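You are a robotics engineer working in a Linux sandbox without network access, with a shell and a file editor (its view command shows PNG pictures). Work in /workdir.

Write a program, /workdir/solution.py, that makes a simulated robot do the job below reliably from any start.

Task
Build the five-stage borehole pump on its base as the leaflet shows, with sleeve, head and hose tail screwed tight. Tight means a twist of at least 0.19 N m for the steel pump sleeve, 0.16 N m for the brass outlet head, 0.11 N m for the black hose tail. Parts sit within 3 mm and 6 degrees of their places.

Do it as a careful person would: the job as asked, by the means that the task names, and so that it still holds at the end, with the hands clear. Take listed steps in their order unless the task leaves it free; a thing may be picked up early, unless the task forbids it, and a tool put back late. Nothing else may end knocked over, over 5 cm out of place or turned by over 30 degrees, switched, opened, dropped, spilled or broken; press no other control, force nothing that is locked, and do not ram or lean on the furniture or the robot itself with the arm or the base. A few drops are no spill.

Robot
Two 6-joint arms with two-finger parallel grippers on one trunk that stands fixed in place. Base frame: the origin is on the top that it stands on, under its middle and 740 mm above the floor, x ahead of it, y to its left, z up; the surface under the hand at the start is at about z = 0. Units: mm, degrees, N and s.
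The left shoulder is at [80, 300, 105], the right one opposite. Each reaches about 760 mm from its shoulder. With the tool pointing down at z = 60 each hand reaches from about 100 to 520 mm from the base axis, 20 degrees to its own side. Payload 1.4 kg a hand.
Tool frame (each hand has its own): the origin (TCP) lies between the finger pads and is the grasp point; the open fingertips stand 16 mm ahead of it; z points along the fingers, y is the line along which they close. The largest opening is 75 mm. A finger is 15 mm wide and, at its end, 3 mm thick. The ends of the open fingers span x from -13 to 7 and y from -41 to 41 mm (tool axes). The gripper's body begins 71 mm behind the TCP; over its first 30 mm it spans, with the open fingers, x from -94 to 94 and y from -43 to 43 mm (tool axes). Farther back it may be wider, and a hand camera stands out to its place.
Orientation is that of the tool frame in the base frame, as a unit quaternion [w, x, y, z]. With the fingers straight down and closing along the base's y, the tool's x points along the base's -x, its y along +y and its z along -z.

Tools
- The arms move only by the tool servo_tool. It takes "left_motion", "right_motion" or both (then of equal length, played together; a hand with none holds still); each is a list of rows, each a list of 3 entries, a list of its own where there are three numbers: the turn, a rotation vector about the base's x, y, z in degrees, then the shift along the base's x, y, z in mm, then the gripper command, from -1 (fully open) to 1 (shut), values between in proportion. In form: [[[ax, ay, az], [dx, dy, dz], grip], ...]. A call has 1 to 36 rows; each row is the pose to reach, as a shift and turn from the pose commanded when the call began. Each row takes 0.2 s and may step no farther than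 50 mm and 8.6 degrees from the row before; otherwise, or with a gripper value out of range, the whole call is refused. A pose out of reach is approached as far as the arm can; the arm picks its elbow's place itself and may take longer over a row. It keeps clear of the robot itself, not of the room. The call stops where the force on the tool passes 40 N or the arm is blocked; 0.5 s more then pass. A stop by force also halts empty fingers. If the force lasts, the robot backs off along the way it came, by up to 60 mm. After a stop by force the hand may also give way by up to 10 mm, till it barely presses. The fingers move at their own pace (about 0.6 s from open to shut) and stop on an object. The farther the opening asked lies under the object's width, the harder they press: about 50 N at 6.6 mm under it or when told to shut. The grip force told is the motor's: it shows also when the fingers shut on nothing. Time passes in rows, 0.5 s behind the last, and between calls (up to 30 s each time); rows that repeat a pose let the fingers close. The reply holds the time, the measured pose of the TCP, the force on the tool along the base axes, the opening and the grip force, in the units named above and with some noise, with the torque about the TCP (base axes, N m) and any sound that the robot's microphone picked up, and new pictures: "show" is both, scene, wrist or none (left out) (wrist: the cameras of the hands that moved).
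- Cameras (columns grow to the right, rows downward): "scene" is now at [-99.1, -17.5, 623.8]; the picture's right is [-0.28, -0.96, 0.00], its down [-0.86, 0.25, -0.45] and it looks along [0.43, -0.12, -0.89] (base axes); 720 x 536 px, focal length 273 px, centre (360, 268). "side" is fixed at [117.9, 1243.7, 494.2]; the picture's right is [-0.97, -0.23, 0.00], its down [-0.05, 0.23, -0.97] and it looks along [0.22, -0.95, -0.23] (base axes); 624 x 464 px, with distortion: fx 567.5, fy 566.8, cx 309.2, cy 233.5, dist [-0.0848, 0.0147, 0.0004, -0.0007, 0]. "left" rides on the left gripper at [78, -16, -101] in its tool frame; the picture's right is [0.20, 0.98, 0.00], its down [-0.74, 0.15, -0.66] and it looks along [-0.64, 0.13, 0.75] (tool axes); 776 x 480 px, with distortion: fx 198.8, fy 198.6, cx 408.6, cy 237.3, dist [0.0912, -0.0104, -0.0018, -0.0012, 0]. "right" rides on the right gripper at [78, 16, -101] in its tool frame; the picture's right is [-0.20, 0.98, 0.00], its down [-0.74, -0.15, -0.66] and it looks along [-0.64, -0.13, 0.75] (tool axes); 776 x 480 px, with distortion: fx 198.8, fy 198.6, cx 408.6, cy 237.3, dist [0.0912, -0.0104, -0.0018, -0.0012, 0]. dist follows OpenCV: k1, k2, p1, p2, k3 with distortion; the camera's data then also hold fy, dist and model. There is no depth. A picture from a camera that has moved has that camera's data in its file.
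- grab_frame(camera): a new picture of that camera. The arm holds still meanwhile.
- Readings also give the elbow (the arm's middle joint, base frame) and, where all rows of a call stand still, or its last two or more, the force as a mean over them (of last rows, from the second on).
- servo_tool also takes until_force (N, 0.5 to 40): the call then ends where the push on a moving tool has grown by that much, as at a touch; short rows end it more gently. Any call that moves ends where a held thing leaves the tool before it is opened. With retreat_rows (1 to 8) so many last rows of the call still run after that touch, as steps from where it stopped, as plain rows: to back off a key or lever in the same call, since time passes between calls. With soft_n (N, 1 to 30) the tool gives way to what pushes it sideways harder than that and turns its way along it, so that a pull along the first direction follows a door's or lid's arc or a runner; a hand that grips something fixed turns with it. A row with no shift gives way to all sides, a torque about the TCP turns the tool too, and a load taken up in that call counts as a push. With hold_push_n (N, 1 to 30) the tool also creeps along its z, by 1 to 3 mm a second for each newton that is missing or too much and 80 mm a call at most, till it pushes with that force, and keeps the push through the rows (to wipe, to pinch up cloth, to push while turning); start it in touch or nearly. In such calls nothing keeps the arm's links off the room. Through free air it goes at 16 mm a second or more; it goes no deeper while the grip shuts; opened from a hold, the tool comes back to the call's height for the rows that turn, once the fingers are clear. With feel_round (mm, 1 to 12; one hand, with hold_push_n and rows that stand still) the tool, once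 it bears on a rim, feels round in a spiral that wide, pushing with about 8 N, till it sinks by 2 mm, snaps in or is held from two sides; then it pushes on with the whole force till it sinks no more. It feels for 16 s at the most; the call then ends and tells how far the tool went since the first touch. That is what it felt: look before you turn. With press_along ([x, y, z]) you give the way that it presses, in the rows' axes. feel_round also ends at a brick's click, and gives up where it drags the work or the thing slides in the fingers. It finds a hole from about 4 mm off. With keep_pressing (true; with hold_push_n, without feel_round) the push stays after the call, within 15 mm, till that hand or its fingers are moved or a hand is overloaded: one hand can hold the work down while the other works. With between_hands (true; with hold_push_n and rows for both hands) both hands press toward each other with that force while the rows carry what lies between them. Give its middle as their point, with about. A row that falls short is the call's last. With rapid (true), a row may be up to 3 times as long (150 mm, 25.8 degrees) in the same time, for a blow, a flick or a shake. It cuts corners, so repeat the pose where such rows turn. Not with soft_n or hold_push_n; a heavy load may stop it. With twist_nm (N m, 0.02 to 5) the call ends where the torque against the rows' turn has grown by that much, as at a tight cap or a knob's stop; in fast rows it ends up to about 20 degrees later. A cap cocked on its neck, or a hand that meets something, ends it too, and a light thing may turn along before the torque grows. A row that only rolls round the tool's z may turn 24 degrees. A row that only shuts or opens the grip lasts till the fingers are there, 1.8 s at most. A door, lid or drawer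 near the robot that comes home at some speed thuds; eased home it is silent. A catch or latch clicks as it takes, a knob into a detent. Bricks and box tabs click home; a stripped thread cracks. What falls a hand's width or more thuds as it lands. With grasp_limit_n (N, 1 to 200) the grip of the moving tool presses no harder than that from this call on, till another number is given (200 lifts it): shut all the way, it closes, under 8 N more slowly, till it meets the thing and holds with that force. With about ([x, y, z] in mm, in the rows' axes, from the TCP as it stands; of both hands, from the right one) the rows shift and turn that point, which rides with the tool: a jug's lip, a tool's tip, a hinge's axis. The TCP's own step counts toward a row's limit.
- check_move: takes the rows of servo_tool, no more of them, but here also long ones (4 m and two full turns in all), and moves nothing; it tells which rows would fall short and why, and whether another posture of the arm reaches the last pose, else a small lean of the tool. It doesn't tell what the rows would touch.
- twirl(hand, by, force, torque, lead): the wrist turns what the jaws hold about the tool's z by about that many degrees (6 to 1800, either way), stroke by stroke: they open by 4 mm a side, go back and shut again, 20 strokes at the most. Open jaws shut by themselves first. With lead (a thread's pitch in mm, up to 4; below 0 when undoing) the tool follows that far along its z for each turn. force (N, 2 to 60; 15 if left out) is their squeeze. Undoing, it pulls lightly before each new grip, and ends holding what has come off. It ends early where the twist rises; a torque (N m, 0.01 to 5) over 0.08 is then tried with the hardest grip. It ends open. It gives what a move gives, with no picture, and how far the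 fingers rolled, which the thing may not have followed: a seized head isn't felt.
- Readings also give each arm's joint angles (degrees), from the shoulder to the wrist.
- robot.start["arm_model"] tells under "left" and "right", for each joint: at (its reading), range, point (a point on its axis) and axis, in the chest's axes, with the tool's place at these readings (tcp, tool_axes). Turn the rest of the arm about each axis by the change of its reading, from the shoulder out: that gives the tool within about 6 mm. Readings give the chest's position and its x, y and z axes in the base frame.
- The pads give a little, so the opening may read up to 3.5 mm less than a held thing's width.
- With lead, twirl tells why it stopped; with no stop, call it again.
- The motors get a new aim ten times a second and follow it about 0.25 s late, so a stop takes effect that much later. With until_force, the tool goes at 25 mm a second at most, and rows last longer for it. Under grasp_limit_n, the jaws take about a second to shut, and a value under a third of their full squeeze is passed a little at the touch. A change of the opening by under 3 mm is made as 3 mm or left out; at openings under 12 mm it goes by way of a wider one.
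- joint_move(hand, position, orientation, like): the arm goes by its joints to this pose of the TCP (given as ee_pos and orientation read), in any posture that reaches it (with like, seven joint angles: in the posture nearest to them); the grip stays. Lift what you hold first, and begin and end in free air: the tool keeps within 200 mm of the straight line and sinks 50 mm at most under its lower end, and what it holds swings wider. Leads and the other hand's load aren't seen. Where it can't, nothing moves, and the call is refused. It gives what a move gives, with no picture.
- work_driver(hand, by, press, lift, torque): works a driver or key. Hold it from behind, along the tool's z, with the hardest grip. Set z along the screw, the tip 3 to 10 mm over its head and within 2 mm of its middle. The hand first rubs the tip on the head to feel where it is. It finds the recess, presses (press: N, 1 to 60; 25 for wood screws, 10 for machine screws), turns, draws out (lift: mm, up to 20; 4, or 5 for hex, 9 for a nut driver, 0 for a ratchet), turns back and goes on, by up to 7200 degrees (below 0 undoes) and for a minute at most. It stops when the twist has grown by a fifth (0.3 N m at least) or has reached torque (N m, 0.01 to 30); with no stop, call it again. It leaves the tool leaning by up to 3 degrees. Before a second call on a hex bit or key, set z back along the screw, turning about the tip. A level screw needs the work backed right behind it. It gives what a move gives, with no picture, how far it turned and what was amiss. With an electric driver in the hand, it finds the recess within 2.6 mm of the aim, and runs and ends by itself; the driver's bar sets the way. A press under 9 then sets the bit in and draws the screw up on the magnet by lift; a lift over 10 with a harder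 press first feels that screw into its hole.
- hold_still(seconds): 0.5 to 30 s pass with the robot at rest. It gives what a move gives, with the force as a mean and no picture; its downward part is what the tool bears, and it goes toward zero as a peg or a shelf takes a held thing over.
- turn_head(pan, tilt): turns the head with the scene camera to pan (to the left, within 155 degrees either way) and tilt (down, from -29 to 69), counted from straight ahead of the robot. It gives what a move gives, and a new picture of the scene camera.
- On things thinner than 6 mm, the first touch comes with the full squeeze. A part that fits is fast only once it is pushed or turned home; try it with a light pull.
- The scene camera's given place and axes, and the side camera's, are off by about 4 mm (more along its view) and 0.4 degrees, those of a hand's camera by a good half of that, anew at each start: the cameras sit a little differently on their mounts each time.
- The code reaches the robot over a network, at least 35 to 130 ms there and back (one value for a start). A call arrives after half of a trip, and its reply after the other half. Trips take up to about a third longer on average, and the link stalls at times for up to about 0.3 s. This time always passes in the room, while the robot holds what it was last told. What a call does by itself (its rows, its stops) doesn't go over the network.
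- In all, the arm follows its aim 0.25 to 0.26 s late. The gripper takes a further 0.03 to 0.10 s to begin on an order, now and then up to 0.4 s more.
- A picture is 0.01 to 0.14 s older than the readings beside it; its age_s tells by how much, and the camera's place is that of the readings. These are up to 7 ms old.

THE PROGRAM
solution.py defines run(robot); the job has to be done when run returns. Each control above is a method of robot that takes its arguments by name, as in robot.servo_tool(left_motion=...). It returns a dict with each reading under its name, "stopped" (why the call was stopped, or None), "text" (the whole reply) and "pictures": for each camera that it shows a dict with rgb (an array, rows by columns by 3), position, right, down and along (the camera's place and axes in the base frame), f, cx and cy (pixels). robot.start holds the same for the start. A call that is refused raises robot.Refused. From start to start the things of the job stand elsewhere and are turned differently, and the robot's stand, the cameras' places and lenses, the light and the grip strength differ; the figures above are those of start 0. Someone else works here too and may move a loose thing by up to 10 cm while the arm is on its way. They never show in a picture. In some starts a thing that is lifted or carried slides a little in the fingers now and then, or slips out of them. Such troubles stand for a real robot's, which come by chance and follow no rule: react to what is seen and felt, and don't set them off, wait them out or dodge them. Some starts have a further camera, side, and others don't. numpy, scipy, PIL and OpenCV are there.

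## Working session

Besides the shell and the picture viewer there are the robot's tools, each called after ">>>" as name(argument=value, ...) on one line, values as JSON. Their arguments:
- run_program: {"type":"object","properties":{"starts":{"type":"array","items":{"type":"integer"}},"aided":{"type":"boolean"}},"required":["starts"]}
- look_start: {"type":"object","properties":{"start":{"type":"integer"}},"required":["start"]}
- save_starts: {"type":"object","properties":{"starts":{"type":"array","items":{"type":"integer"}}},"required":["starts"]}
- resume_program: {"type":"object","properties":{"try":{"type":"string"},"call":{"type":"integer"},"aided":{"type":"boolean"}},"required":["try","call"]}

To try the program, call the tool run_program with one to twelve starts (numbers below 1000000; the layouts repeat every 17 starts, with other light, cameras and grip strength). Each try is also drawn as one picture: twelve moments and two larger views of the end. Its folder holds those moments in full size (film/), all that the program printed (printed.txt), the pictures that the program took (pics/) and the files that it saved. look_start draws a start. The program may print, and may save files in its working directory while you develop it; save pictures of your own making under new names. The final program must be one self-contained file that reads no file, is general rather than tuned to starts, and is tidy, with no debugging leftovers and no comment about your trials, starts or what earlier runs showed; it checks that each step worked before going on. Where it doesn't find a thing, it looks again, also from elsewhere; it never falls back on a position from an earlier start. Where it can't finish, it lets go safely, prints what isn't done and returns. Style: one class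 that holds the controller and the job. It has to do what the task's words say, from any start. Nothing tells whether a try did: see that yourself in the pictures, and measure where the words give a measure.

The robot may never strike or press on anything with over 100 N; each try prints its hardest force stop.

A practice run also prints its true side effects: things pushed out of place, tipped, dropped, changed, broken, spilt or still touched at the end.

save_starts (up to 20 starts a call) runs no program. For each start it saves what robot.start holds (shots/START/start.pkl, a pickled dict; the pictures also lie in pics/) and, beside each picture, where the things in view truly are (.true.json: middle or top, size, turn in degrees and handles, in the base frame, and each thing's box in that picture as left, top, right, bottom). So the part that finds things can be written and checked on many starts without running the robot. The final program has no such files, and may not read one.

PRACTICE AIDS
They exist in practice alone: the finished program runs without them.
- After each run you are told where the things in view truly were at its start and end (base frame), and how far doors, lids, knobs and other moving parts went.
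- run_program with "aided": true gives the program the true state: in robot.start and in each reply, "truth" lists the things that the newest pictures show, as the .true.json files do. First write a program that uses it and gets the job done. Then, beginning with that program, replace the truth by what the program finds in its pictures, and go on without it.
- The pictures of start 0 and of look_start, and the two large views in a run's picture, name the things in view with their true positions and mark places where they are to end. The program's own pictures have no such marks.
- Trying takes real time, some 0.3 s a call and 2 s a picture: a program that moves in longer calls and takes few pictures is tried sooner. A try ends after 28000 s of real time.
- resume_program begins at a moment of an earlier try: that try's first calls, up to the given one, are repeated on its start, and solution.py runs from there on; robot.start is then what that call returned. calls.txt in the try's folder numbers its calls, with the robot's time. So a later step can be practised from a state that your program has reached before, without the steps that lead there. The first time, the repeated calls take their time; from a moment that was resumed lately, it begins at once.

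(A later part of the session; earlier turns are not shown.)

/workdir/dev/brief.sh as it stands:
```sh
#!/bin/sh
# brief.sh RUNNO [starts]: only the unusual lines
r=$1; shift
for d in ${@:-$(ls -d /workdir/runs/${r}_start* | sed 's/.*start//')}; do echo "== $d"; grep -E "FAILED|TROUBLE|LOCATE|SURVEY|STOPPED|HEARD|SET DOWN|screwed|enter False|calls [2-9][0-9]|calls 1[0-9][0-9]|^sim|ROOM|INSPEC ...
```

View /workdir/runs/035_start367/film.png

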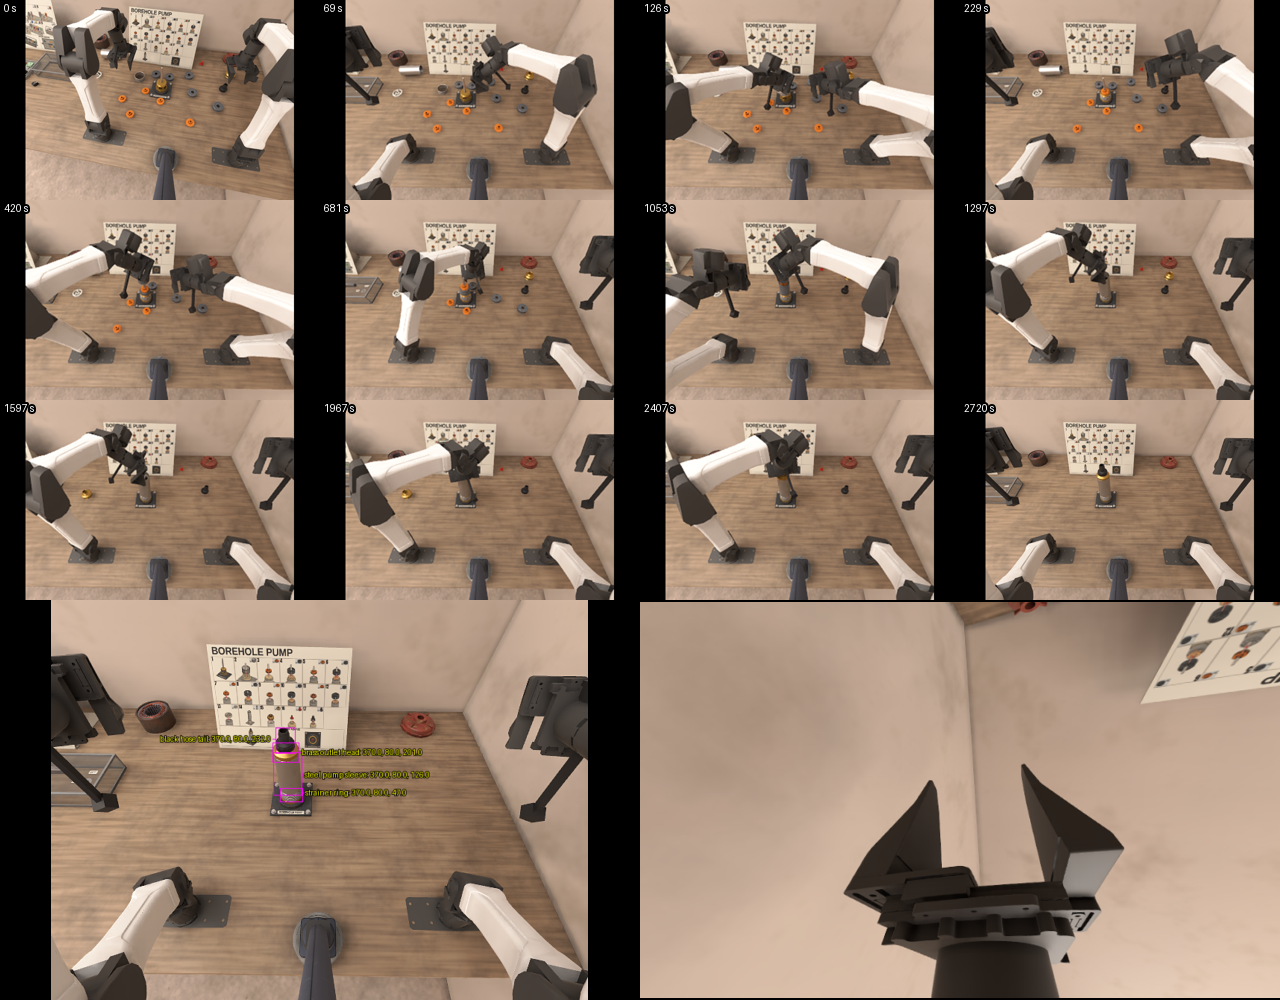

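>>> run_program(starts=[376,378,379,381,382,383,384,386,387,388,389,390])

```text
start 376: the program ran to its end; ended at 1909 s after 895 calls; force stops 0; side effects: none; picture: runs/036_start376/film.png
truly, at the start (base frame, mm): strainer ring middle [576.0, 360.0, 15.0], turned 161.0 degrees; orange stage impeller middle [291.0, 51.0, 9.0], turned 86.0 degrees; grey diffuser middle [133.0, -34.0, 10.0], turned 129.0 degrees; orange stage impeller middle [239.0, 161.0, 9.0], turned -136.0 degrees; grey diffuser middle [220.0, 22.0, 10.0], turned 4.0 degrees; orange stage impeller middle [447.0, 434.0, 9.0], turned -129.0 degrees; grey diffuser middle [269.0, -322.0, 10.0], turned -27.0 degrees; orange stage impeller middle [165.0, 228.0, 9.0], turned -177.0 degrees; grey diffuser middle [401.0, -176.0, 10.0], turned -44.0 degrees; orange stage impeller middle [355.0, 341.0, 9.0], turned 2.0 degrees; grey diffuser middle [467.0, -441.0, 10.0], turned -140.0 degrees; white bearing spider middle [438.0, 235.0, 6.0], turned -152.0 degrees; red check valve middle [345.0, -99.0, 13.0], turned 158.0 degrees; steel pump sleeve middle [456.0, 92.0, 30.0], turned 29.0 degrees; brass outlet head middle [498.0, -126.0, 19.0], turned -112.0 degrees; black hose tail middle [492.0, -233.0, 23.0], turned -129.0 degrees
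truly, at the end (base frame, mm): strainer ring middle [371.0, -20.0, 47.0], turned 136.0 degrees; orange stage impeller middle [370.0, -20.0, 100.0], turned 89.0 degrees; grey diffuser middle [370.0, -20.0, 157.0], turned 52.0 degrees; orange stage impeller middle [370.0, -20.0, 138.0], turned -151.0 degrees; orange stage impeller middle [370.0, -20.0, 119.0], turned 149.0 degrees; grey diffuser middle [370.0, -20.0, 119.0], turned 34.0 degrees; orange stage impeller middle [370.0, -20.0, 157.0], turned 89.0 degrees; grey diffuser middle [370.0, -19.0, 81.0], turned -23.0 degrees; orange stage impeller middle [370.0, -20.0, 81.0], turned -30.0 degrees; white bearing spider middle [370.0, -20.0, 173.0], turned 174.0 degrees; red check valve middle [370.0, -20.0, 221.0], turned 113.0 degrees; steel pump sleeve middle [370.0, -20.0, 126.0], turned 146.0 degrees; brass outlet head middle [370.0, -20.0, 201.0], turned -86.0 degrees; black hose tail middle [370.0, -20.0, 232.0], turned -96.0 degrees; clear starter cover middle [410.0, 630.0, 40.0], turned -90.0 degrees

start 378: the program ran to its end; ended at 1931 s after 894 calls; force stops 0; side effects: none; picture: runs/036_start378/film.png
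truly, at the start (base frame, mm): strainer ring middle [409.0, 316.0, 15.0], turned -162.0 degrees; orange stage impeller middle [578.0, 189.0, 9.0], turned -116.0 degrees; grey diffuser middle [217.0, -202.0, 10.0], turned 84.0 degrees; orange stage impeller middle [180.0, 165.0, 9.0], turned 54.0 degrees; grey diffuser middle [273.0, -349.0, 10.0], turned 25.0 degrees; orange stage impeller middle [296.0, 116.0, 9.0], turned 118.0 degrees; grey diffuser middle [414.0, -220.0, 10.0], turned 155.0 degrees; orange stage impeller middle [374.0, 198.0, 9.0], turned -33.0 degrees; grey diffuser middle [473.0, -93.0, 10.0], turned 120.0 degrees; orange stage impeller middle [407.0, 126.0, 9.0], turned 164.0 degrees; grey diffuser middle [408.0, -475.0, 10.0], turned 143.0 degrees; white bearing spider middle [285.0, -21.0, 6.0], turned -96.0 degrees; red check valve middle [162.0, -434.0, 13.0], turned 41.0 degrees; steel pump sleeve middle [398.0, 28.0, 64.0], turned -76.0 degrees; brass outlet head middle [444.0, -318.0, 19.0], turned 27.0 degrees; black hose tail middle [497.0, -464.0, 23.0], turned -48.0 degrees
truly, at the end (base frame, mm): strainer ring middle [370.0, -121.0, 47.0], turned 144.0 degrees; orange stage impeller middle [370.0, -120.0, 157.0], turned -150.0 degrees; grey diffuser middle [371.0, -120.0, 157.0], turned 102.0 degrees; orange stage impeller middle [370.0, -120.0, 100.0], turned 32.0 degrees; grey diffuser middle [371.0, -120.0, 138.0], turned 94.0 degrees; orange stage impeller middle [370.0, -120.0, 81.0], turned 90.0 degrees; orange stage impeller middle [370.0, -120.0, 119.0], turned -31.0 degrees; grey diffuser middle [370.0, -119.0, 100.0], turned 161.0 degrees; orange stage impeller middle [370.0, -120.0, 138.0], turned 150.0 degrees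; grey diffuser middle [370.0, -120.0, 119.0], turned -158.0 degrees; white bearing spider middle [370.0, -120.0, 173.0], turned -90.0 degrees; red check valve middle [370.0, -121.0, 221.0], turned -160.0 degrees; steel pump sleeve middle [370.0, -120.0, 126.0], turned -91.0 degrees; brass outlet head middle [370.0, -120.0, 201.0], turned 57.0 degrees; black hose tail middle [370.0, -120.0, 232.0], turned 2.0 degrees; clear starter cover middle [410.0, 530.0, 40.0], turned -90.0 degrees

start 379: the program ran to its end; ended at 2772 s after 1249 calls; force stops 0; side effects: none; picture: runs/036_start379/film.png
truly, at the start (base frame, mm): strainer ring middle [392.0, 376.0, 15.0], turned 9.0 degrees; orange stage impeller middle [211.0, 98.0, 9.0], turned -139.0 degrees; grey diffuser middle [253.0, -229.0, 10.0], turned -60.0 degrees; orange stage impeller middle [65.0, 126.0, 9.0], turned -40.0 degrees; grey diffuser middle [393.0, -108.0, 10.0], turned -83.0 degrees; orange stage impeller middle [249.0, -130.0, 9.0], turned -7.0 degrees; grey diffuser middle [279.0, -1.0, 10.0], turned -52.0 degrees; orange stage impeller middle [277.0, 180.0, 9.0], turned -39.0 degrees; grey diffuser middle [358.0, -235.0, 10.0], turned -156.0 degrees; orange stage impeller middle [360.0, 187.0, 9.0], turned -165.0 degrees; grey diffuser middle [464.0, -439.0, 10.0], turned 8.0 degrees; white bearing spider middle [379.0, 73.0, 6.0], turned 6.0 degrees; red check valve middle [483.0, -145.0, 13.0], turned -86.0 degrees; steel pump sleeve middle [463.0, 19.0, 30.0], turned 90.0 degrees; brass outlet head middle [453.0, 161.0, 19.0], turned 164.0 degrees; black hose tail middle [168.0, -153.0, 23.0], turned -12.0 degrees
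truly, at the end (base frame, mm): strainer ring middle [370.0, -20.0, 47.0], turned -49.0 degrees; orange stage impeller middle [370.0, -20.0, 119.0], turned -150.0 degrees; grey diffuser middle [370.0, -20.0, 138.0], turned -72.0 degrees; orange stage impeller middle [370.0, -20.0, 157.0], turned -151.0 degrees; grey diffuser middle [369.0, -20.0, 81.0], turned -134.0 degrees; orange stage impeller middle [370.0, -20.0, 100.0], turned 30.0 degrees; grey diffuser middle [370.0, -20.0, 157.0], turned -24.0 degrees; grey diffuser middle [369.0, -20.0, 119.0], turned -148.0 degrees; orange stage impeller middle [370.0, -20.0, 81.0], turned 150.0 degrees; grey diffuser middle [369.0, -20.0, 100.0], turned 68.0 degrees; white bearing spider middle [370.0, -21.0, 173.0], turned 5.0 degrees; red check valve middle [369.0, -20.0, 221.0], turned -63.0 degrees; steel pump sleeve middle [370.0, -20.0, 126.0], turned -132.0 degrees; brass outlet head middle [370.0, -20.0, 201.0], turned 140.0 degrees; black hose tail middle [370.0, -20.0, 232.0], turned 23.0 degrees; clear starter cover middle [410.0, 630.0, 40.0], turned -90.0 degrees

start 381: the program ran to its end; ended at 1935 s after 842 calls; force stops 0; side effects: none; picture: runs/036_start381/film.png
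truly, at the start (base frame, mm): strainer ring middle [365.0, 261.0, 15.0], turned -34.0 degrees; orange stage impeller middle [332.0, 140.0, 9.0], turned 7.0 degrees; grey diffuser middle [194.0, -76.0, 10.0], turned 73.0 degrees; orange stage impeller middle [164.0, 181.0, 9.0], turned 42.0 degrees; grey diffuser middle [205.0, 63.0, 10.0], turned 47.0 degrees; orange stage impeller middle [365.0, 60.0, 9.0], turned -170.0 degrees; grey diffuser middle [333.0, -249.0, 10.0], turned 26.0 degrees; orange stage impeller middle [459.0, 177.0, 9.0], turned -86.0 degrees; grey diffuser middle [207.0, -229.0, 10.0], turned -165.0 degrees; orange stage impeller middle [370.0, 361.0, 9.0], turned -35.0 degrees; grey diffuser middle [426.0, -157.0, 10.0], turned -147.0 degrees; white bearing spider middle [196.0, 269.0, 6.0], turned 21.0 degrees; red check valve middle [422.0, -310.0, 13.0], turned -142.0 degrees; steel pump sleeve middle [465.0, 19.0, 30.0], turned -69.0 degrees; brass outlet head middle [673.0, -295.0, 19.0], turned -102.0 degrees; black hose tail middle [387.0, -464.0, 23.0], turned 124.0 degrees
truly, at the end (base frame, mm): strainer ring middle [370.0, -20.0, 47.0], turned -64.0 degrees; orange stage impeller middle [370.0, -20.0, 81.0], turned -29.0 degrees; grey diffuser middle [370.0, -21.0, 119.0], turned 98.0 degrees; orange stage impeller middle [370.0, -20.0, 138.0], turned 30.0 degrees; grey diffuser middle [370.0, -21.0, 100.0], turned 19.0 degrees; orange stage impeller middle [370.0, -20.0, 157.0], turned -90.0 degrees; grey diffuser middle [370.0, -21.0, 138.0], turned 37.0 degrees; orange stage impeller middle [370.0, -20.0, 119.0], turned -91.0 degrees; grey diffuser middle [370.0, -20.0, 157.0], turned -129.0 degrees; orange stage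 impeller middle [370.0, -20.0, 100.0], turned -90.0 degrees; grey diffuser middle [371.0, -20.0, 81.0], turned -125.0 degrees; white bearing spider middle [370.0, -20.0, 173.0], turned -57.0 degrees; red check valve middle [422.0, -310.0, 13.0], turned -142.0 degrees; steel pump sleeve middle [370.0, -20.0, 126.0], turned -149.0 degrees; brass outlet head middle [670.0, -244.0, 19.0], turned -103.0 degrees; black hose tail middle [387.0, -464.0, 23.0], turned 124.0 degrees

start 382: the program ran to its end; ended at 2076 s after 915 calls; force stops 0; side effects: none; picture: runs/036_start382/film.png
truly, at the start (base frame, mm): strainer ring middle [211.0, 340.0, 15.0], turned -90.0 degrees; orange stage impeller middle [342.0, -165.0, 9.0], turned -31.0 degrees; grey diffuser middle [242.0, 132.0, 10.0], turned 103.0 degrees; orange stage impeller middle [252.0, -112.0, 9.0], turned -167.0 degrees; grey diffuser middle [439.0, -388.0, 10.0], turned 63.0 degrees; orange stage impeller middle [575.0, 315.0, 9.0], turned 64.0 degrees; grey diffuser middle [198.0, 32.0, 10.0], turned 115.0 degrees; orange stage impeller middle [335.0, 215.0, 9.0], turned 107.0 degrees; grey diffuser middle [345.0, -248.0, 10.0], turned 4.0 degrees; orange stage impeller middle [292.0, 281.0, 9.0], turned -5.0 degrees; grey diffuser middle [237.0, -341.0, 10.0], turned 164.0 degrees; white bearing spider middle [437.0, 226.0, 6.0], turned -87.0 degrees; red check valve middle [539.0, -31.0, 13.0], turned 103.0 degrees; steel pump sleeve middle [418.0, 75.0, 30.0], turned -15.0 degrees; brass outlet head middle [465.0, -81.0, 19.0], turned 176.0 degrees; black hose tail middle [472.0, -191.0, 23.0], turned 105.0 degrees
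truly, at the end (base frame, mm): strainer ring middle [370.0, -20.0, 47.0], turned 136.0 degrees; orange stage impeller middle [370.0, -20.0, 100.0], turned -29.0 degrees; orange stage impeller middle [370.0, -20.0, 138.0], turned -150.0 degrees; grey diffuser middle [371.0, -20.0, 119.0], turned 127.0 degrees; orange stage impeller middle [370.0, -20.0, 157.0], turned 30.0 degrees; grey diffuser middle [371.0, -20.0, 100.0], turned 131.0 degrees; orange stage impeller middle [370.0, -20.0, 81.0], turned 91.0 degrees; grey diffuser middle [370.0, -20.0, 81.0], turned 36.0 degrees; orange stage impeller middle [370.0, -20.0, 119.0], turned -31.0 degrees; grey diffuser middle [370.0, -21.0, 157.0], turned -101.0 degrees; white bearing spider middle [370.0, -20.0, 173.0], turned -113.0 degrees; steel pump sleeve middle [370.0, -20.0, 126.0], turned -177.0 degrees; brass outlet head middle [370.0, -20.0, 201.0], turned -177.0 degrees; black hose tail middle [370.0, -20.0, 232.0], turned 128.0 degrees; clear starter cover middle [410.0, 630.0, 40.0], turned -90.0 degrees

start 383: the program ran to its end; ended at 1919 s after 878 calls; force stops 0; side effects: none; picture: runs/036_start383/film.png
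truly, at the start (base frame, mm): strainer ring middle [618.0, 269.0, 15.0], turned -60.0 degrees; orange stage impeller middle [477.0, -48.0, 9.0], turned -66.0 degrees; grey diffuser middle [262.0, -165.0, 10.0], turned 61.0 degrees; orange stage impeller middle [274.0, 169.0, 9.0], turned 164.0 degrees; grey diffuser middle [557.0, -349.0, 10.0], turned 153.0 degrees; orange stage impeller middle [495.0, 91.0, 9.0], turned -87.0 degrees; grey diffuser middle [455.0, -160.0, 10.0], turned -43.0 degrees; orange stage impeller middle [310.0, 361.0, 9.0], turned 9.0 degrees; grey diffuser middle [301.0, -307.0, 10.0], turned -82.0 degrees; orange stage impeller middle [325.0, 275.0, 9.0], turned -96.0 degrees; grey diffuser middle [505.0, -441.0, 10.0], turned 35.0 degrees; white bearing spider middle [452.0, 226.0, 6.0], turned 90.0 degrees; red check valve middle [371.0, -261.0, 13.0], turned 129.0 degrees; steel pump sleeve middle [185.0, -8.0, 30.0], turned -44.0 degrees; brass outlet head middle [188.0, -254.0, 19.0], turned -101.0 degrees; black hose tail middle [478.0, -330.0, 23.0], turned 11.0 degrees
truly, at the end (base frame, mm): strainer ring middle [370.0, -20.0, 47.0], turned -106.0 degrees; orange stage impeller middle [370.0, -20.0, 100.0], turned -91.0 degrees; orange stage impeller middle [370.0, -20.0, 138.0], turned 147.0 degrees; grey diffuser middle [370.0, -20.0, 138.0], turned -159.0 degrees; orange stage impeller middle [370.0, -20.0, 81.0], turned -90.0 degrees; grey diffuser middle [370.0, -19.0, 81.0], turned -25.0 degrees; orange stage impeller middle [370.0, -20.0, 119.0], turned -33.0 degrees; grey diffuser middle [370.0, -19.0, 119.0], turned -63.0 degrees; orange stage impeller middle [370.0, -20.0, 157.0], turned -154.0 degrees;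 grey diffuser middle [370.0, -19.0, 100.0], turned 92.0 degrees; white bearing spider middle [370.0, -20.0, 173.0], turned 44.0 degrees; steel pump sleeve middle [370.0, -20.0, 126.0], turned 123.0 degrees; brass outlet head middle [370.0, -20.0, 201.0], turned -27.0 degrees; black hose tail middle [370.0, -20.0, 232.0], turned 63.0 degrees

start 384: the program ran to its end; ended at 2573 s after 1160 calls; force stops 0; side effects: none; picture: runs/036_start384/film.png
truly, at the start (base frame, mm): strainer ring middle [432.0, 223.0, 15.0], turned 180.0 degrees; orange stage impeller middle [194.0, -96.0, 9.0], turned -2.0 degrees; grey diffuser middle [375.0, -97.0, 10.0], turned 55.0 degrees; orange stage impeller middle [345.0, 168.0, 9.0], turned 151.0 degrees; grey diffuser middle [502.0, -70.0, 10.0], turned -82.0 degrees; orange stage impeller middle [291.0, 71.0, 9.0], turned -180.0 degrees; grey diffuser middle [468.0, 46.0, 10.0], turned 12.0 degrees; orange stage impeller middle [186.0, 212.0, 9.0], turned -156.0 degrees; grey diffuser middle [475.0, 130.0, 10.0], turned -27.0 degrees; orange stage impeller middle [269.0, 282.0, 9.0], turned -29.0 degrees; grey diffuser middle [308.0, -234.0, 10.0], turned 123.0 degrees; white bearing spider middle [408.0, 489.0, 6.0], turned -94.0 degrees; red check valve middle [626.0, -147.0, 13.0], turned -6.0 degrees; steel pump sleeve middle [582.0, 451.0, 30.0], turned -86.0 degrees; brass outlet head middle [556.0, -321.0, 19.0], turned -81.0 degrees; black hose tail middle [438.0, -273.0, 23.0], turned 122.0 degrees
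truly, at the end (base frame, mm): strainer ring middle [370.0, 80.0, 47.0], turned 157.0 degrees; orange stage impeller middle [370.0, 80.0, 100.0], turned 28.0 degrees; grey diffuser middle [370.0, 79.0, 157.0], turned 67.0 degrees; orange stage impeller middle [370.0, 80.0, 138.0], turned -153.0 degrees; grey diffuser middle [370.0, 79.0, 81.0], turned -87.0 degrees; orange stage impeller middle [370.0, 80.0, 157.0], turned 149.0 degrees; grey diffuser middle [370.0, 79.0, 138.0], turned -37.0 degrees; orange stage impeller middle [370.0, 80.0, 119.0], turned -153.0 degrees; grey diffuser middle [370.0, 79.0, 100.0], turned -15.0 degrees; orange stage impeller middle [370.0, 80.0, 81.0], turned -90.0 degrees; white bearing spider middle [370.0, 80.0, 173.0], turned 176.0 degrees; steel pump sleeve middle [370.0, 80.0, 126.0], turned -111.0 degrees; brass outlet head middle [370.0, 80.0, 201.0], turned -45.0 degrees; black hose tail middle [370.0, 80.0, 232.0], turned 173.0 degrees

start 386: the program ran to its end; ended at 2556 s after 1171 calls; force stops 0; side effects: none; picture: runs/036_start386/film.png
truly, at the start (base frame, mm): strainer ring middle [474.0, 415.0, 15.0], turned -58.0 degrees; orange stage impeller middle [317.0, 91.0, 9.0], turned -126.0 degrees; grey diffuser middle [239.0, 23.0, 10.0], turned 88.0 degrees; orange stage impeller middle [75.0, 148.0, 9.0], turned 161.0 degrees; grey diffuser middle [430.0, -120.0, 10.0], turned -35.0 degrees; orange stage impeller middle [223.0, 126.0, 9.0], turned -43.0 degrees; grey diffuser middle [334.0, -373.0, 10.0], turned 20.0 degrees; orange stage impeller middle [587.0, 333.0, 9.0], turned -87.0 degrees; grey diffuser middle [226.0, -170.0, 10.0], turned -175.0 degrees; orange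 stage impeller middle [310.0, 267.0, 9.0], turned -20.0 degrees; grey diffuser middle [251.0, -359.0, 10.0], turned 104.0 degrees; white bearing spider middle [400.0, 294.0, 6.0], turned 17.0 degrees; red check valve middle [559.0, -280.0, 13.0], turned -30.0 degrees; steel pump sleeve middle [198.0, 365.0, 30.0], turned 145.0 degrees; brass outlet head middle [284.0, -69.0, 19.0], turned 103.0 degrees; black hose tail middle [283.0, -258.0, 23.0], turned 69.0 degrees
truly, at the end (base frame, mm): strainer ring middle [370.0, -20.0, 47.0], turned -121.0 degrees; orange stage impeller middle [370.0, -20.0, 81.0], turned -150.0 degrees; grey diffuser middle [370.0, -20.0, 119.0], turned 99.0 degrees; orange stage impeller middle [370.0, -20.0, 157.0], turned 90.0 degrees; grey diffuser middle [370.0, -20.0, 81.0], turned -65.0 degrees; orange stage impeller middle [370.0, -20.0, 100.0], turned -95.0 degrees; grey diffuser middle [370.0, -20.0, 100.0], turned 79.0 degrees; orange stage impeller middle [370.0, -20.0, 138.0], turned -94.0 degrees; grey diffuser middle [369.0, -20.0, 138.0], turned -153.0 degrees; orange stage impeller middle [370.0, -20.0, 119.0], turned -92.0 degrees; grey diffuser middle [369.0, -20.0, 157.0], turned -152.0 degrees; white bearing spider middle [370.0, -20.0, 173.0], turned -67.0 degrees; red check valve middle [370.0, -20.0, 221.0], turned 12.0 degrees; steel pump sleeve middle [370.0, -20.0, 126.0], turned -99.0 degrees; brass outlet head middle [370.0, -20.0, 201.0], turned 112.0 degrees; black hose tail middle [370.0, -20.0, 232.0], turned 72.0 degrees

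start 387: the program ran to its end; ended at 1861 s after 908 calls; force stops 0; side effects: none; picture: runs/036_start387/film.png
truly, at the start (base frame, mm): strainer ring middle [556.0, 288.0, 15.0], turned 163.0 degrees; orange stage impeller middle [179.0, 251.0, 9.0], turned -101.0 degrees; grey diffuser middle [366.0, -206.0, 10.0], turned -85.0 degrees; orange stage impeller middle [333.0, 430.0, 9.0], turned -9.0 degrees; grey diffuser middle [470.0, -413.0, 10.0], turned -14.0 degrees; orange stage impeller middle [281.0, -84.0, 9.0], turned -81.0 degrees; grey diffuser middle [529.0, -272.0, 10.0], turned 118.0 degrees; orange stage impeller middle [326.0, 138.0, 9.0], turned -67.0 degrees; grey diffuser middle [463.0, -117.0, 10.0], turned 111.0 degrees; orange stage impeller middle [289.0, 49.0, 9.0], turned -142.0 degrees; grey diffuser middle [195.0, -304.0, 10.0], turned -157.0 degrees; white bearing spider middle [456.0, 150.0, 6.0], turned 7.0 degrees; red check valve middle [374.0, -100.0, 13.0], turned 115.0 degrees; steel pump sleeve middle [135.0, 89.0, 30.0], turned 33.0 degrees; brass outlet head middle [154.0, -28.0, 19.0], turned 59.0 degrees; black hose tail middle [340.0, -421.0, 23.0], turned -91.0 degrees
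truly, at the end (base frame, mm): strainer ring middle [370.0, -19.0, 47.0], turned 149.0 degrees; orange stage impeller middle [370.0, -20.0, 157.0], turned 153.0 degrees; grey diffuser middle [370.0, -19.0, 100.0], turned -61.0 degrees; orange stage impeller middle [370.0, -20.0, 119.0], turned -91.0 degrees; grey diffuser middle [370.0, -19.0, 119.0], turned 49.0 degrees; orange stage impeller middle [370.0, -20.0, 81.0], turned -88.0 degrees; grey diffuser middle [370.0, -19.0, 138.0], turned 161.0 degrees; orange stage impeller middle [370.0, -20.0, 100.0], turned -85.0 degrees; grey diffuser middle [370.0, -19.0, 157.0], turned -69.0 degrees; white bearing spider middle [370.0, -20.0, 173.0], turned -20.0 degrees; red check valve middle [370.0, -21.0, 221.0], turned 67.0 degrees; steel pump sleeve middle [370.0, -20.0, 126.0], turned 133.0 degrees; brass outlet head middle [370.0, -20.0, 201.0], turned 92.0 degrees; black hose tail middle [370.0, -20.0, 232.0], turned -18.0 degrees

start 388: the program ran to its end; ended at 1940 s after 894 calls; force stops 0; side effects: none; picture: runs/036_start388/film.png
truly, at the start (base frame, mm): strainer ring middle [457.0, 166.0, 15.0], turned 90.0 degrees; orange stage impeller middle [211.0, 325.0, 9.0], turned -129.0 degrees; grey diffuser middle [234.0, 86.0, 10.0], turned -146.0 degrees; orange stage impeller middle [501.0, 333.0, 9.0], turned -77.0 degrees; grey diffuser middle [201.0, -158.0, 10.0], turned -100.0 degrees; orange stage impeller middle [381.0, 290.0, 9.0], turned 156.0 degrees; grey diffuser middle [364.0, -203.0, 10.0], turned -123.0 degrees; orange stage impeller middle [295.0, 309.0, 9.0], turned 132.0 degrees; grey diffuser middle [362.0, -322.0, 10.0], turned -85.0 degrees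; orange stage impeller middle [240.0, 195.0, 9.0], turned 11.0 degrees; grey diffuser middle [403.0, -106.0, 10.0], turned 69.0 degrees; white bearing spider middle [590.0, 279.0, 6.0], turned 169.0 degrees; red check valve middle [436.0, 53.0, 13.0], turned -134.0 degrees; steel pump sleeve middle [229.0, -48.0, 30.0], turned 166.0 degrees; brass outlet head middle [338.0, -427.0, 19.0], turned 43.0 degrees; black hose tail middle [586.0, -323.0, 23.0], turned 129.0 degrees
truly, at the end (base frame, mm): strainer ring middle [370.0, -20.0, 47.0], turned 65.0 degrees; orange stage impeller middle [370.0, -20.0, 157.0], turned 87.0 degrees; grey diffuser middle [370.0, -20.0, 138.0], turned -162.0 degrees; orange stage impeller middle [370.0, -20.0, 119.0], turned -150.0 degrees; grey diffuser middle [371.0, -20.0, 157.0], turned -57.0 degrees; orange stage impeller middle [370.0, -20.0, 81.0], turned 91.0 degrees; grey diffuser middle [370.0, -20.0, 100.0], turned -100.0 degrees; orange stage impeller middle [370.0, -20.0, 100.0], turned 88.0 degrees; grey diffuser middle [370.0, -20.0, 119.0], turned -42.0 degrees; orange stage impeller middle [370.0, -20.0, 138.0], turned -30.0 degrees; grey diffuser middle [369.0, -20.0, 81.0], turned 13.0 degrees; white bearing spider middle [370.0, -20.0, 173.0], turned 124.0 degrees; red check valve middle [369.0, -20.0, 221.0], turned -60.0 degrees; steel pump sleeve middle [370.0, -20.0, 126.0], turned -137.0 degrees; brass outlet head middle [370.0, -20.0, 201.0], turned 106.0 degrees; black hose tail middle [370.0, -20.0, 232.0], turned 142.0 degrees

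start 389: the program ran to its end; ended at 2632 s after 1181 calls; force stops 0; side effects: none; picture: runs/036_start389/film.png
truly, at the start (base frame, mm): strainer ring middle [427.0, 145.0, 15.0], turned -122.0 degrees; orange stage impeller middle [267.0, -319.0, 9.0], turned -136.0 degrees; grey diffuser middle [244.0, -159.0, 10.0], turned 33.0 degrees; orange stage impeller middle [132.0, 35.0, 9.0], turned 91.0 degrees; grey diffuser middle [142.0, -442.0, 10.0], turned 149.0 degrees; orange stage impeller middle [617.0, 96.0, 9.0], turned -175.0 degrees; grey diffuser middle [485.0, -396.0, 10.0], turned -70.0 degrees; orange stage impeller middle [458.0, -282.0, 9.0], turned -3.0 degrees; grey diffuser middle [536.0, -574.0, 10.0], turned 166.0 degrees; orange stage impeller middle [282.0, 196.0, 9.0], turned 58.0 degrees; grey diffuser middle [422.0, -583.0, 10.0], turned -37.0 degrees; white bearing spider middle [319.0, 19.0, 6.0], turned -170.0 degrees; red check valve middle [412.0, -380.0, 13.0], turned 158.0 degrees; steel pump sleeve middle [456.0, -98.0, 30.0], turned -133.0 degrees; brass outlet head middle [342.0, -488.0, 19.0], turned -75.0 degrees; black hose tail middle [341.0, -304.0, 23.0], turned -75.0 degrees
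truly, at the end (base frame, mm): strainer ring middle [370.0, -220.0, 47.0], turned -158.0 degrees; orange stage impeller middle [370.0, -220.0, 119.0], turned -90.0 degrees; grey diffuser middle [370.0, -219.0, 100.0], turned -23.0 degrees; orange stage impeller middle [370.0, -220.0, 100.0], turned 30.0 degrees; orange stage impeller middle [370.0, -220.0, 157.0], turned 90.0 degrees; grey diffuser middle [371.0, -220.0, 81.0], turned -52.0 degrees; orange stage impeller middle [370.0, -220.0, 81.0], turned 30.0 degrees; grey diffuser middle [369.0, -220.0, 138.0], turned -165.0 degrees; grey diffuser middle [370.0, -220.0, 119.0], turned -15.0 degrees; white bearing spider middle [370.0, -220.0, 173.0], turned 115.0 degrees; red check valve middle [369.0, -220.0, 221.0], turned -178.0 degrees; steel pump sleeve middle [370.0, -220.0, 126.0], turned 134.0 degrees; brass outlet head middle [370.0, -220.0, 201.0], turned -7.0 degrees; black hose tail middle [370.0, -220.0, 232.0], turned -131.0 degrees; clear starter cover middle [410.0, 430.0, 40.0], turned -90.0 degrees

start 390: the program ran to its end; ended at 2765 s after 1184 calls; force stops 0; side effects: none; picture: runs/036_start390/film.png
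truly, at the start (base frame, mm): strainer ring middle [482.0, 264.0, 15.0], turned 19.0 degrees; orange stage impeller middle [320.0, 3.0, 9.0], turned 88.0 degrees; grey diffuser middle [172.0, -177.0, 10.0], turned -89.0 degrees; orange stage impeller middle [275.0, -96.0, 9.0], turned -171.0 degrees; grey diffuser middle [375.0, -338.0, 10.0], turned 176.0 degrees; orange stage impeller middle [297.0, -213.0, 9.0], turned 79.0 degrees; grey diffuser middle [180.0, -23.0, 10.0], turned 135.0 degrees; orange stage impeller middle [493.0, -39.0, 9.0], turned -72.0 degrees; grey diffuser middle [399.0, -28.0, 10.0], turned -41.0 degrees; orange stage impeller middle [336.0, 116.0, 9.0], turned -126.0 degrees; grey diffuser middle [213.0, -371.0, 10.0], turned -88.0 degrees; white bearing spider middle [108.0, 85.0, 6.0], turned -9.0 degrees; red check valve middle [445.0, -123.0, 13.0], turned -34.0 degrees; steel pump sleeve middle [481.0, 130.0, 30.0], turned 121.0 degrees; brass outlet head middle [308.0, -542.0, 19.0], turned -176.0 degrees; black hose tail middle [491.0, -273.0, 23.0], turned -111.0 degrees
truly, at the end (base frame, mm): strainer ring middle [370.0, -120.0, 47.0], turned 24.0 degrees; orange stage impeller middle [370.0, -120.0, 119.0], turned 90.0 degrees; grey diffuser middle [370.0, -120.0, 138.0], turned -61.0 degrees; orange stage impeller middle [370.0, -120.0, 138.0], turned -150.0 degrees; grey diffuser middle [370.0, -120.0, 119.0], turned -141.0 degrees; orange stage impeller middle [370.0, -120.0, 100.0], turned 90.0 degrees; grey diffuser middle [370.0, -120.0, 100.0], turned 97.0 degrees; orange stage impeller middle [370.0, -120.0, 81.0], turned -30.0 degrees; grey diffuser middle [370.0, -120.0, 81.0], turned 9.0 degrees; orange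 stage impeller middle [370.0, -120.0, 157.0], turned -150.0 degrees; grey diffuser middle [370.0, -121.0, 157.0], turned -2.0 degrees; white bearing spider middle [370.0, -120.0, 173.0], turned 26.0 degrees; red check valve middle [370.0, -121.0, 221.0], turned -50.0 degrees; steel pump sleeve middle [370.0, -120.0, 126.0], turned -111.0 degrees; brass outlet head middle [370.0, -120.0, 201.0], turned -99.0 degrees; black hose tail middle [370.0, -120.0, 232.0], turned -80.0 degrees
```

```bash
cd /workdir/dev; ./brief.sh 036 376 378 379 382 383 384 386 387 388 389 390
```

```text
== 376
[479 1126s]   INSPECT [-0.1  0.3 -0.6  0.3  1.5] 3.0 
sim 1909 real 3987 cpu 560
== 378
[197 425s]   enter True calls 20 rim 97.7 r [ 0.4 -0.8 89.1] tilt [-0.2 -0.2] F [-0.5 -0.7  6.6] o 52.9
[340 743s]   enter True calls 20 rim 135.7 r [  1.3  -0.1 132.3] tilt [-1.  -0.3] F [-1.8  0.1  4.3] o 52.9
[590 1353s]   screwed sleeve right 2.994444444444444
sim 1931 real 3885 cpu 530
== 379
[216 468s]   LOCATE None None
[216 468s] PICK FAILED 74.5 
[463 1060s]   enter True calls 27 rim 177.3 l [ -0.7  -1.  167.1] tilt [-0.4  0. ] F [1.1 0.4 0.8] o 52.5
[485 1138s]  SET DOWN sleeve [200.   0.  64.] t0 b0 s2.00
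[666 1502s]   INSPECT [-0.8 -0.1 -5.1  0.6  1.5] 3.0 
[683 1542s]  SET DOWN head [ 400. -430.   19.] t0 b0 s2.00
[683 1542s] ===== 13 head  REVERSED
[747 1738s]   unscrewed r [-4.6  0.4 88.5] tilt [ 2.4 -0.6] F [ 3.3 -0.2 -3.6] o 59.5
[762 1791s]   draw_off True r [ -1.5   0.5 193.1] tilt [ 0.7 -0.1] F [-2.3 -0.  -5.5] o 59.5
[769 1829s]  SET DOWN sleeve [ 330. -210.   30.] t90 b78 s2.00
[769 1829s] ===== 11 spider DOUBT 
[774 1842s]   INSPECT [-0.2  0.2  0.7 -0.7 -0.5] 3.0 
[958 2222s]   enter True calls 21 rim 187.5 r [  0.1  -0.2 184.6] tilt [-0.2 -0.2] F [ 0.7  0.3 -1.6] o 58.9
sim 2772 real 5327 cpu 745
== 382
[438 1053s]   LOCATE None None
[438 1053s] PICK FAILED 74.8 
[501 1250s]   LOWER FAILED 65.5 l [ -1.5  -1.1 101.3] tilt [-1.2  0. ] F [ 1.3  0.1 -0.7] o 59.4
[755 1763s]  HAND SURVEY right 2
sim 2076 real 4482 cpu 608
== 383
[35 91s]   LOCATE None None
[35 91s] PICK FAILED 75.0 
[431 1016s]   enter True calls 34 rim 177.3 l [ -0.5  -1.3 170.2] tilt [-0.8  0.4] F [ 2.1 -0.3  0.2] o 52.1
sim 1919 real 4044 cpu 556
== 384
[139 337s]   LOCATE None None
[139 337s] PICK FAILED 74.9 
[593 1376s]   INSPECT [-0.6  0.3 -5.3  0.5  1.2] 3.0 
[610 1417s]  SET DOWN head [400. 430.  19.] t0 b0 s2.00
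[610 1417s] ===== 13 head  REVERSED
[673 1610s]   unscrewed l [-7.6  3.9 91.5] tilt [ 2.8 -1. ] F [ 2.4  0.4 -1.8] o 59.4
[691 1668s]   draw_off True l [ -1.   -0.9 193.4] tilt [ 0.3 -0. ] F [-1.4  0.7 -5.8] o 59.3
[698 1699s]  SET DOWN sleeve [ 340. -110.   30.] t90 b16 s2.00
[698 1699s] ===== 11 spider DOUBT 
[705 1716s]   INSPECT [-0.  -0.3  0.2 -0.4  0.4] 3.0 
sim 2573 real 5248 cpu 672
== 386
[345 748s] GLIDE FAILED pick
[352 762s] GLIDE FAILED pick
[352 762s] PICK FAILED 75.0 
[618 1343s]   INSPECT [-0.8 -0.2 -4.9  0.4  1.3] 3.0 
[633 1382s]  SET DOWN head [ 410. -400.   19.] t0 b0 s2.00
[633 1382s] ===== 13 head  REVERSED
[697 1576s]   unscrewed r [-5.9 -1.5 93.7] tilt [ 2.6 -0.2] F [ 3.4 -1.1 -0.8] o 59.4
[708 1617s]   draw_off True r [ -0.1  -1.2 187.5] tilt [ 0.  -0.1] F [-1.5  0.3 -5.1] o 59.4
[715 1644s]  SET DOWN sleeve [380. 170.  30.] t90 b-4 s2.00
[715 1644s] ===== 11 spider DOUBT 
[720 1658s]   INSPECT [-0.3  0.4  0.5 -0.6 -0.2] 3.0 
[756 1764s]   INSPECT [ 0.   0.2 -0.8  0.3  1.3] 3.0 
sim 2556 real 4770 cpu 606
== 387
[140 298s]   enter True calls 20 rim 78.7 r [ 0.2  0.2 71.4] tilt [-0.6 -0.1] F [-0.8 -0.7  1.2] o 52.8
[382 824s]  SET DOWN diffuser [ 410. -200.   10.] t0 b0 s2.00
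[797 1636s]   enter True calls 27 rim 218.0 r [  0.    0.3 212.3] tilt [ 0.2 -0.2] F [2.3 0.2 2.3] o 23.5
sim 1861 real 3745 cpu 482
== 388
sim 1940 real 4016 cpu 559
== 389
[192 434s]   INSPECT [ 1.1  0.2  0.8  0.5 -0. ] 3.0 
[321 713s]  SET DOWN impeller [190.  40.   9.] t0 b0 s2.00
[369 847s]  SET DOWN diffuser [190.  40.  10.] t0 b0 s2.00
[582 1341s]   LOCATE None None
[582 1341s] PICK FAILED 74.5 
[615 1402s]   INSPECT [ 0.1 -0.  -6.1  1.4  0.3] 3.0 
[629 1434s]  SET DOWN head [190.  40.  19.] t0 b0 s2.00
[629 1434s] ===== 13 head  REVERSED
[690 1624s]   unscrewed r [-5.   0.2 95.5] tilt [ 1.8 -0.8] F [ 1.5 -1.5 -2. ] o 59.6
[705 1678s]   draw_off True r [ -0.7  -0.7 191.9] tilt [ 0.5 -0.1] F [-1.5  0.2 -5. ] o 59.6
[712 1717s]  SET DOWN sleeve [370. 110.  30.] t90 b-19 s2.00
[712 1717s] ===== 11 spider DOUBT 
[715 1729s]   INSPECT [-0.4 -0.1  1.4 -1.7 -0.1] 3.0 
[750 1819s]   LOWER FAILED 65.5 l [  2.1   0.5 112. ] tilt [-2.  -0.3] F [ 7.3 -0.5 -2. ] o 59.8
[758 1849s]   INSPECT [-0.2  0.6 -1.   1.8  1.5] 3.0 
sim 2632 real 5496 cpu 707
== 390
[357 837s]   LOCATE diffuser [ 209. -376.    8.] t0 b-48 s0.45 None
[425 1034s]   enter True calls 28 rim 177.3 l [ -1.2  -1.7 167.2] tilt [-0.2  0.2] F [ 2.2 -0.9  1.9] o 52.2
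[460 1138s] GLIDE FAILED back_off
[460 1138s] GLIDE FAILED back_off
[460 1138s] GLIDE FAILED back_off
[460 1138s] GLIDE FAILED back_off
[606 1443s]   INSPECT [-0.2  0.3 -4.6  0.3  1.1] 3.0 
[621 1480s]  SET DOWN head [ 410. -400.   19.] t0 b0 s2.00
[621 1480s] ===== 13 head  REVERSED
[683 1677s]   unscrewed r [-6.7  1.2 94.1] tilt [ 2.6 -0.7] F [ 2.3  0.2 -2.7] o 59.2
[695 1724s]   draw_off True r [ -1.6  -1.4 193.8] tilt [0.5 0.2] F [-1.2 -0.5 -4.6] o 59.2
[702 1753s]  SET DOWN sleeve [340.  70.  30.] t90 b-19 s2.00
[702 1753s] ===== 11 spider DOUBT 
[707 1768s]   INSPECT [ 0.6 -0.   0.7 -0.1  0.8] 3.0 
[748 1902s]   INSPECT [-0.2  0.5 -0.5  0.5  1.5] 3.0 
[1000 2406s]  HAND SURVEY right 2
[1017 2450s]  SET DOWN valve [ 420. -360.   13.] t0 b0 s2.00
sim 2765 real 5214 cpu 720
```

```bash
cd /workdir/dev; grep -v "stroke" ../runs/036_start381/out.txt | sed -n '/===== 12/,$p' | cut -c1-170 | head -90
```

```text
[396 859s v140 f200] ===== 12 sleeve  
[399 871s v141 f200]  pick r h60 c87 sleeve [470.  21.  30.] t90 b110 s1.43
[417 926s v148 f211]   enter True calls 4 rim 177.3 r [ -1.6   1.6 165.5] tilt [ 0.6 -0.1] F [ 1.8 -0.3 -2.3] o 59.6
[425 938s v150 f215]   inspect [ 0.1 -0.1  1.1  0.2  0.1] 3.0 
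[425 938s v150 f215] ===== 13 tighten  
[535 1157s v151 f216]   screwed sleeve right 3.0111111111111106
[535 1157s v151 f216] ===== 13 head  
[537 1161s v152 f216]  pick r h52 c68 head [ 680. -296.   19.] t0 b0 s1.60
   STOPPED 546 stopped in row 4 (right hand): the held thing left the tool; the commanded pose is now the measured one
[546 1179s v154 f218] TROUBLE a part slipped out of the fingers
[550 1188s v154 f218] ===== 13 head  
[553 1194s v156 f218]  HAND SURVEY right 2
[556 1204s v157 f218]  HAND SURVEY left 2
[559 1212s v158 f218]  HAND SURVEY right 2
[562 1220s v159 f218]  HAND SURVEY left 2
[565 1227s v160 f218]  HAND SURVEY right 2
[568 1234s v161 f218]  HAND SURVEY left 2
[571 1241s v162 f218]  HAND SURVEY right 2
[574 1251s v163 f218]  HAND SURVEY right 2
[577 1259s v164 f218]  HAND SURVEY left 2
[580 1266s v165 f218]  HAND SURVEY right 2
[581 1269s v165 f218] TROUBLE it is nowhere to be seen
[583 1272s v165 f218] ===== 13 head DOUBT 
[587 1279s v167 f224]   INSPECT None None 
[587 1279s v167 f224] ===== 13 head  
[592 1295s v169 f224]  HAND SURVEY right 2
[595 1305s v170 f224]  HAND SURVEY left 2
[598 1313s v171 f224]  HAND SURVEY right 2
[601 1321s v172 f224]  HAND SURVEY left 2
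[604 1328s v173 f224]  HAND SURVEY right 2
[607 1335s v174 f224]  HAND SURVEY left 2
[610 1342s v175 f224]  HAND SURVEY right 3
[611 1347s v175 f224]  MAKE ROOM for head [ 630. -254.   19.] t0 b0 s1.13 by None
[614 1357s v177 f224]  HAND SURVEY right 2
[617 1366s v178 f224]  HAND SURVEY right 2
[620 1375s v179 f224]  HAND SURVEY left 2
[623 1384s v180 f224]  HAND SURVEY right 2
[626 1391s v181 f224]  HAND SURVEY left 2
[629 1398s v182 f224]  HAND SURVEY right 2
[632 1406s v183 f224]  HAND SURVEY left 2
[635 1413s v184 f224]  HAND SURVEY right 2
[638 1422s v185 f224]  HAND SURVEY right 2
[641 1431s v186 f224]  HAND SURVEY left 2
[644 1437s v187 f224]  HAND SURVEY right 2
[645 1440s v187 f224] TROUBLE it is nowhere to be seen
[647 1444s v187 f224] ===== 13 head DOUBT 
[651 1450s v189 f230]   INSPECT None None 
[651 1450s v189 f230] ===== 13 head  
[656 1466s v191 f230]  HAND SURVEY right 2
[659 1475s v192 f230]  HAND SURVEY left 2
[662 1483s v193 f230]  HAND SURVEY right 2
[665 1491s v194 f230]  HAND SURVEY left 2
[668 1498s v195 f230]  HAND SURVEY right 2
[671 1506s v196 f230]  HAND SURVEY left 2
[674 1512s v197 f230]  HAND SURVEY right 2
[677 1522s v198 f230]  HAND SURVEY right 2
[680 1530s v199 f230]  HAND SURVEY left 2
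[683 1536s v200 f230]  HAND SURVEY right 2
[684 1540s v200 f230] TROUBLE it is nowhere to be seen
[686 1543s v200 f230] ===== 13 head DOUBT 
[690 1550s v202 f236]   INSPECT None None 
[690 1550s v202 f236] ===== 13 head  
[695 1564s v204 f236]  HAND SURVEY right 2
[698 1573s v205 f236]  HAND SURVEY left 2
[701 1581s v206 f236]  HAND SURVEY right 2
[704 1589s v207 f236]  HAND SURVEY left 2
[707 1596s v208 f236]  HAND SURVEY right 2
[710 1603s v209 f236]  HAND SURVEY left 2
[713 1610s v210 f236]  HAND SURVEY right 2
[716 1619s v211 f236]  HAND SURVEY right 2
[719 1627s v212 f236]  HAND SURVEY left 2
[722 1633s v213 f236]  HAND SURVEY right 2
[723 1637s v213 f236] TROUBLE it is nowhere to be seen
[725 1640s v213 f236] ===== 13 head DOUBT 
[729 1647s v215 f242]   INSPECT None None 
[729 1647s v215 f242] ===== 13 head  
[734 1661s v217 f242]  HAND SURVEY right 2
[737 1670s v218 f242]  HAND SURVEY left 2
[740 1678s v219 f242]  HAND SURVEY right 2
[743 1686s v220 f242]  HAND SURVEY left 2
[746 1693s v221 f242]  HAND SURVEY right 2
[749 1701s v222 f242]  HAND SURVEY left 2
[752 1708s v223 f242]  HAND SURVEY right 2
[755 1717s v224 f242]  HAND SURVEY right 2
[758 1725s v225 f242]  HAND SURVEY left 2
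[761 1731s v226 f242]  HAND SURVEY right 2
[762 1734s v226 f242] TROUBLE it is nowhere to be seen
[764 1738s v226 f242] ===== 13 head DOUBT 
[768 1744s v228 f248]   INSPECT None None 
[768 1744s v228 f248] ===== 13 head  
```

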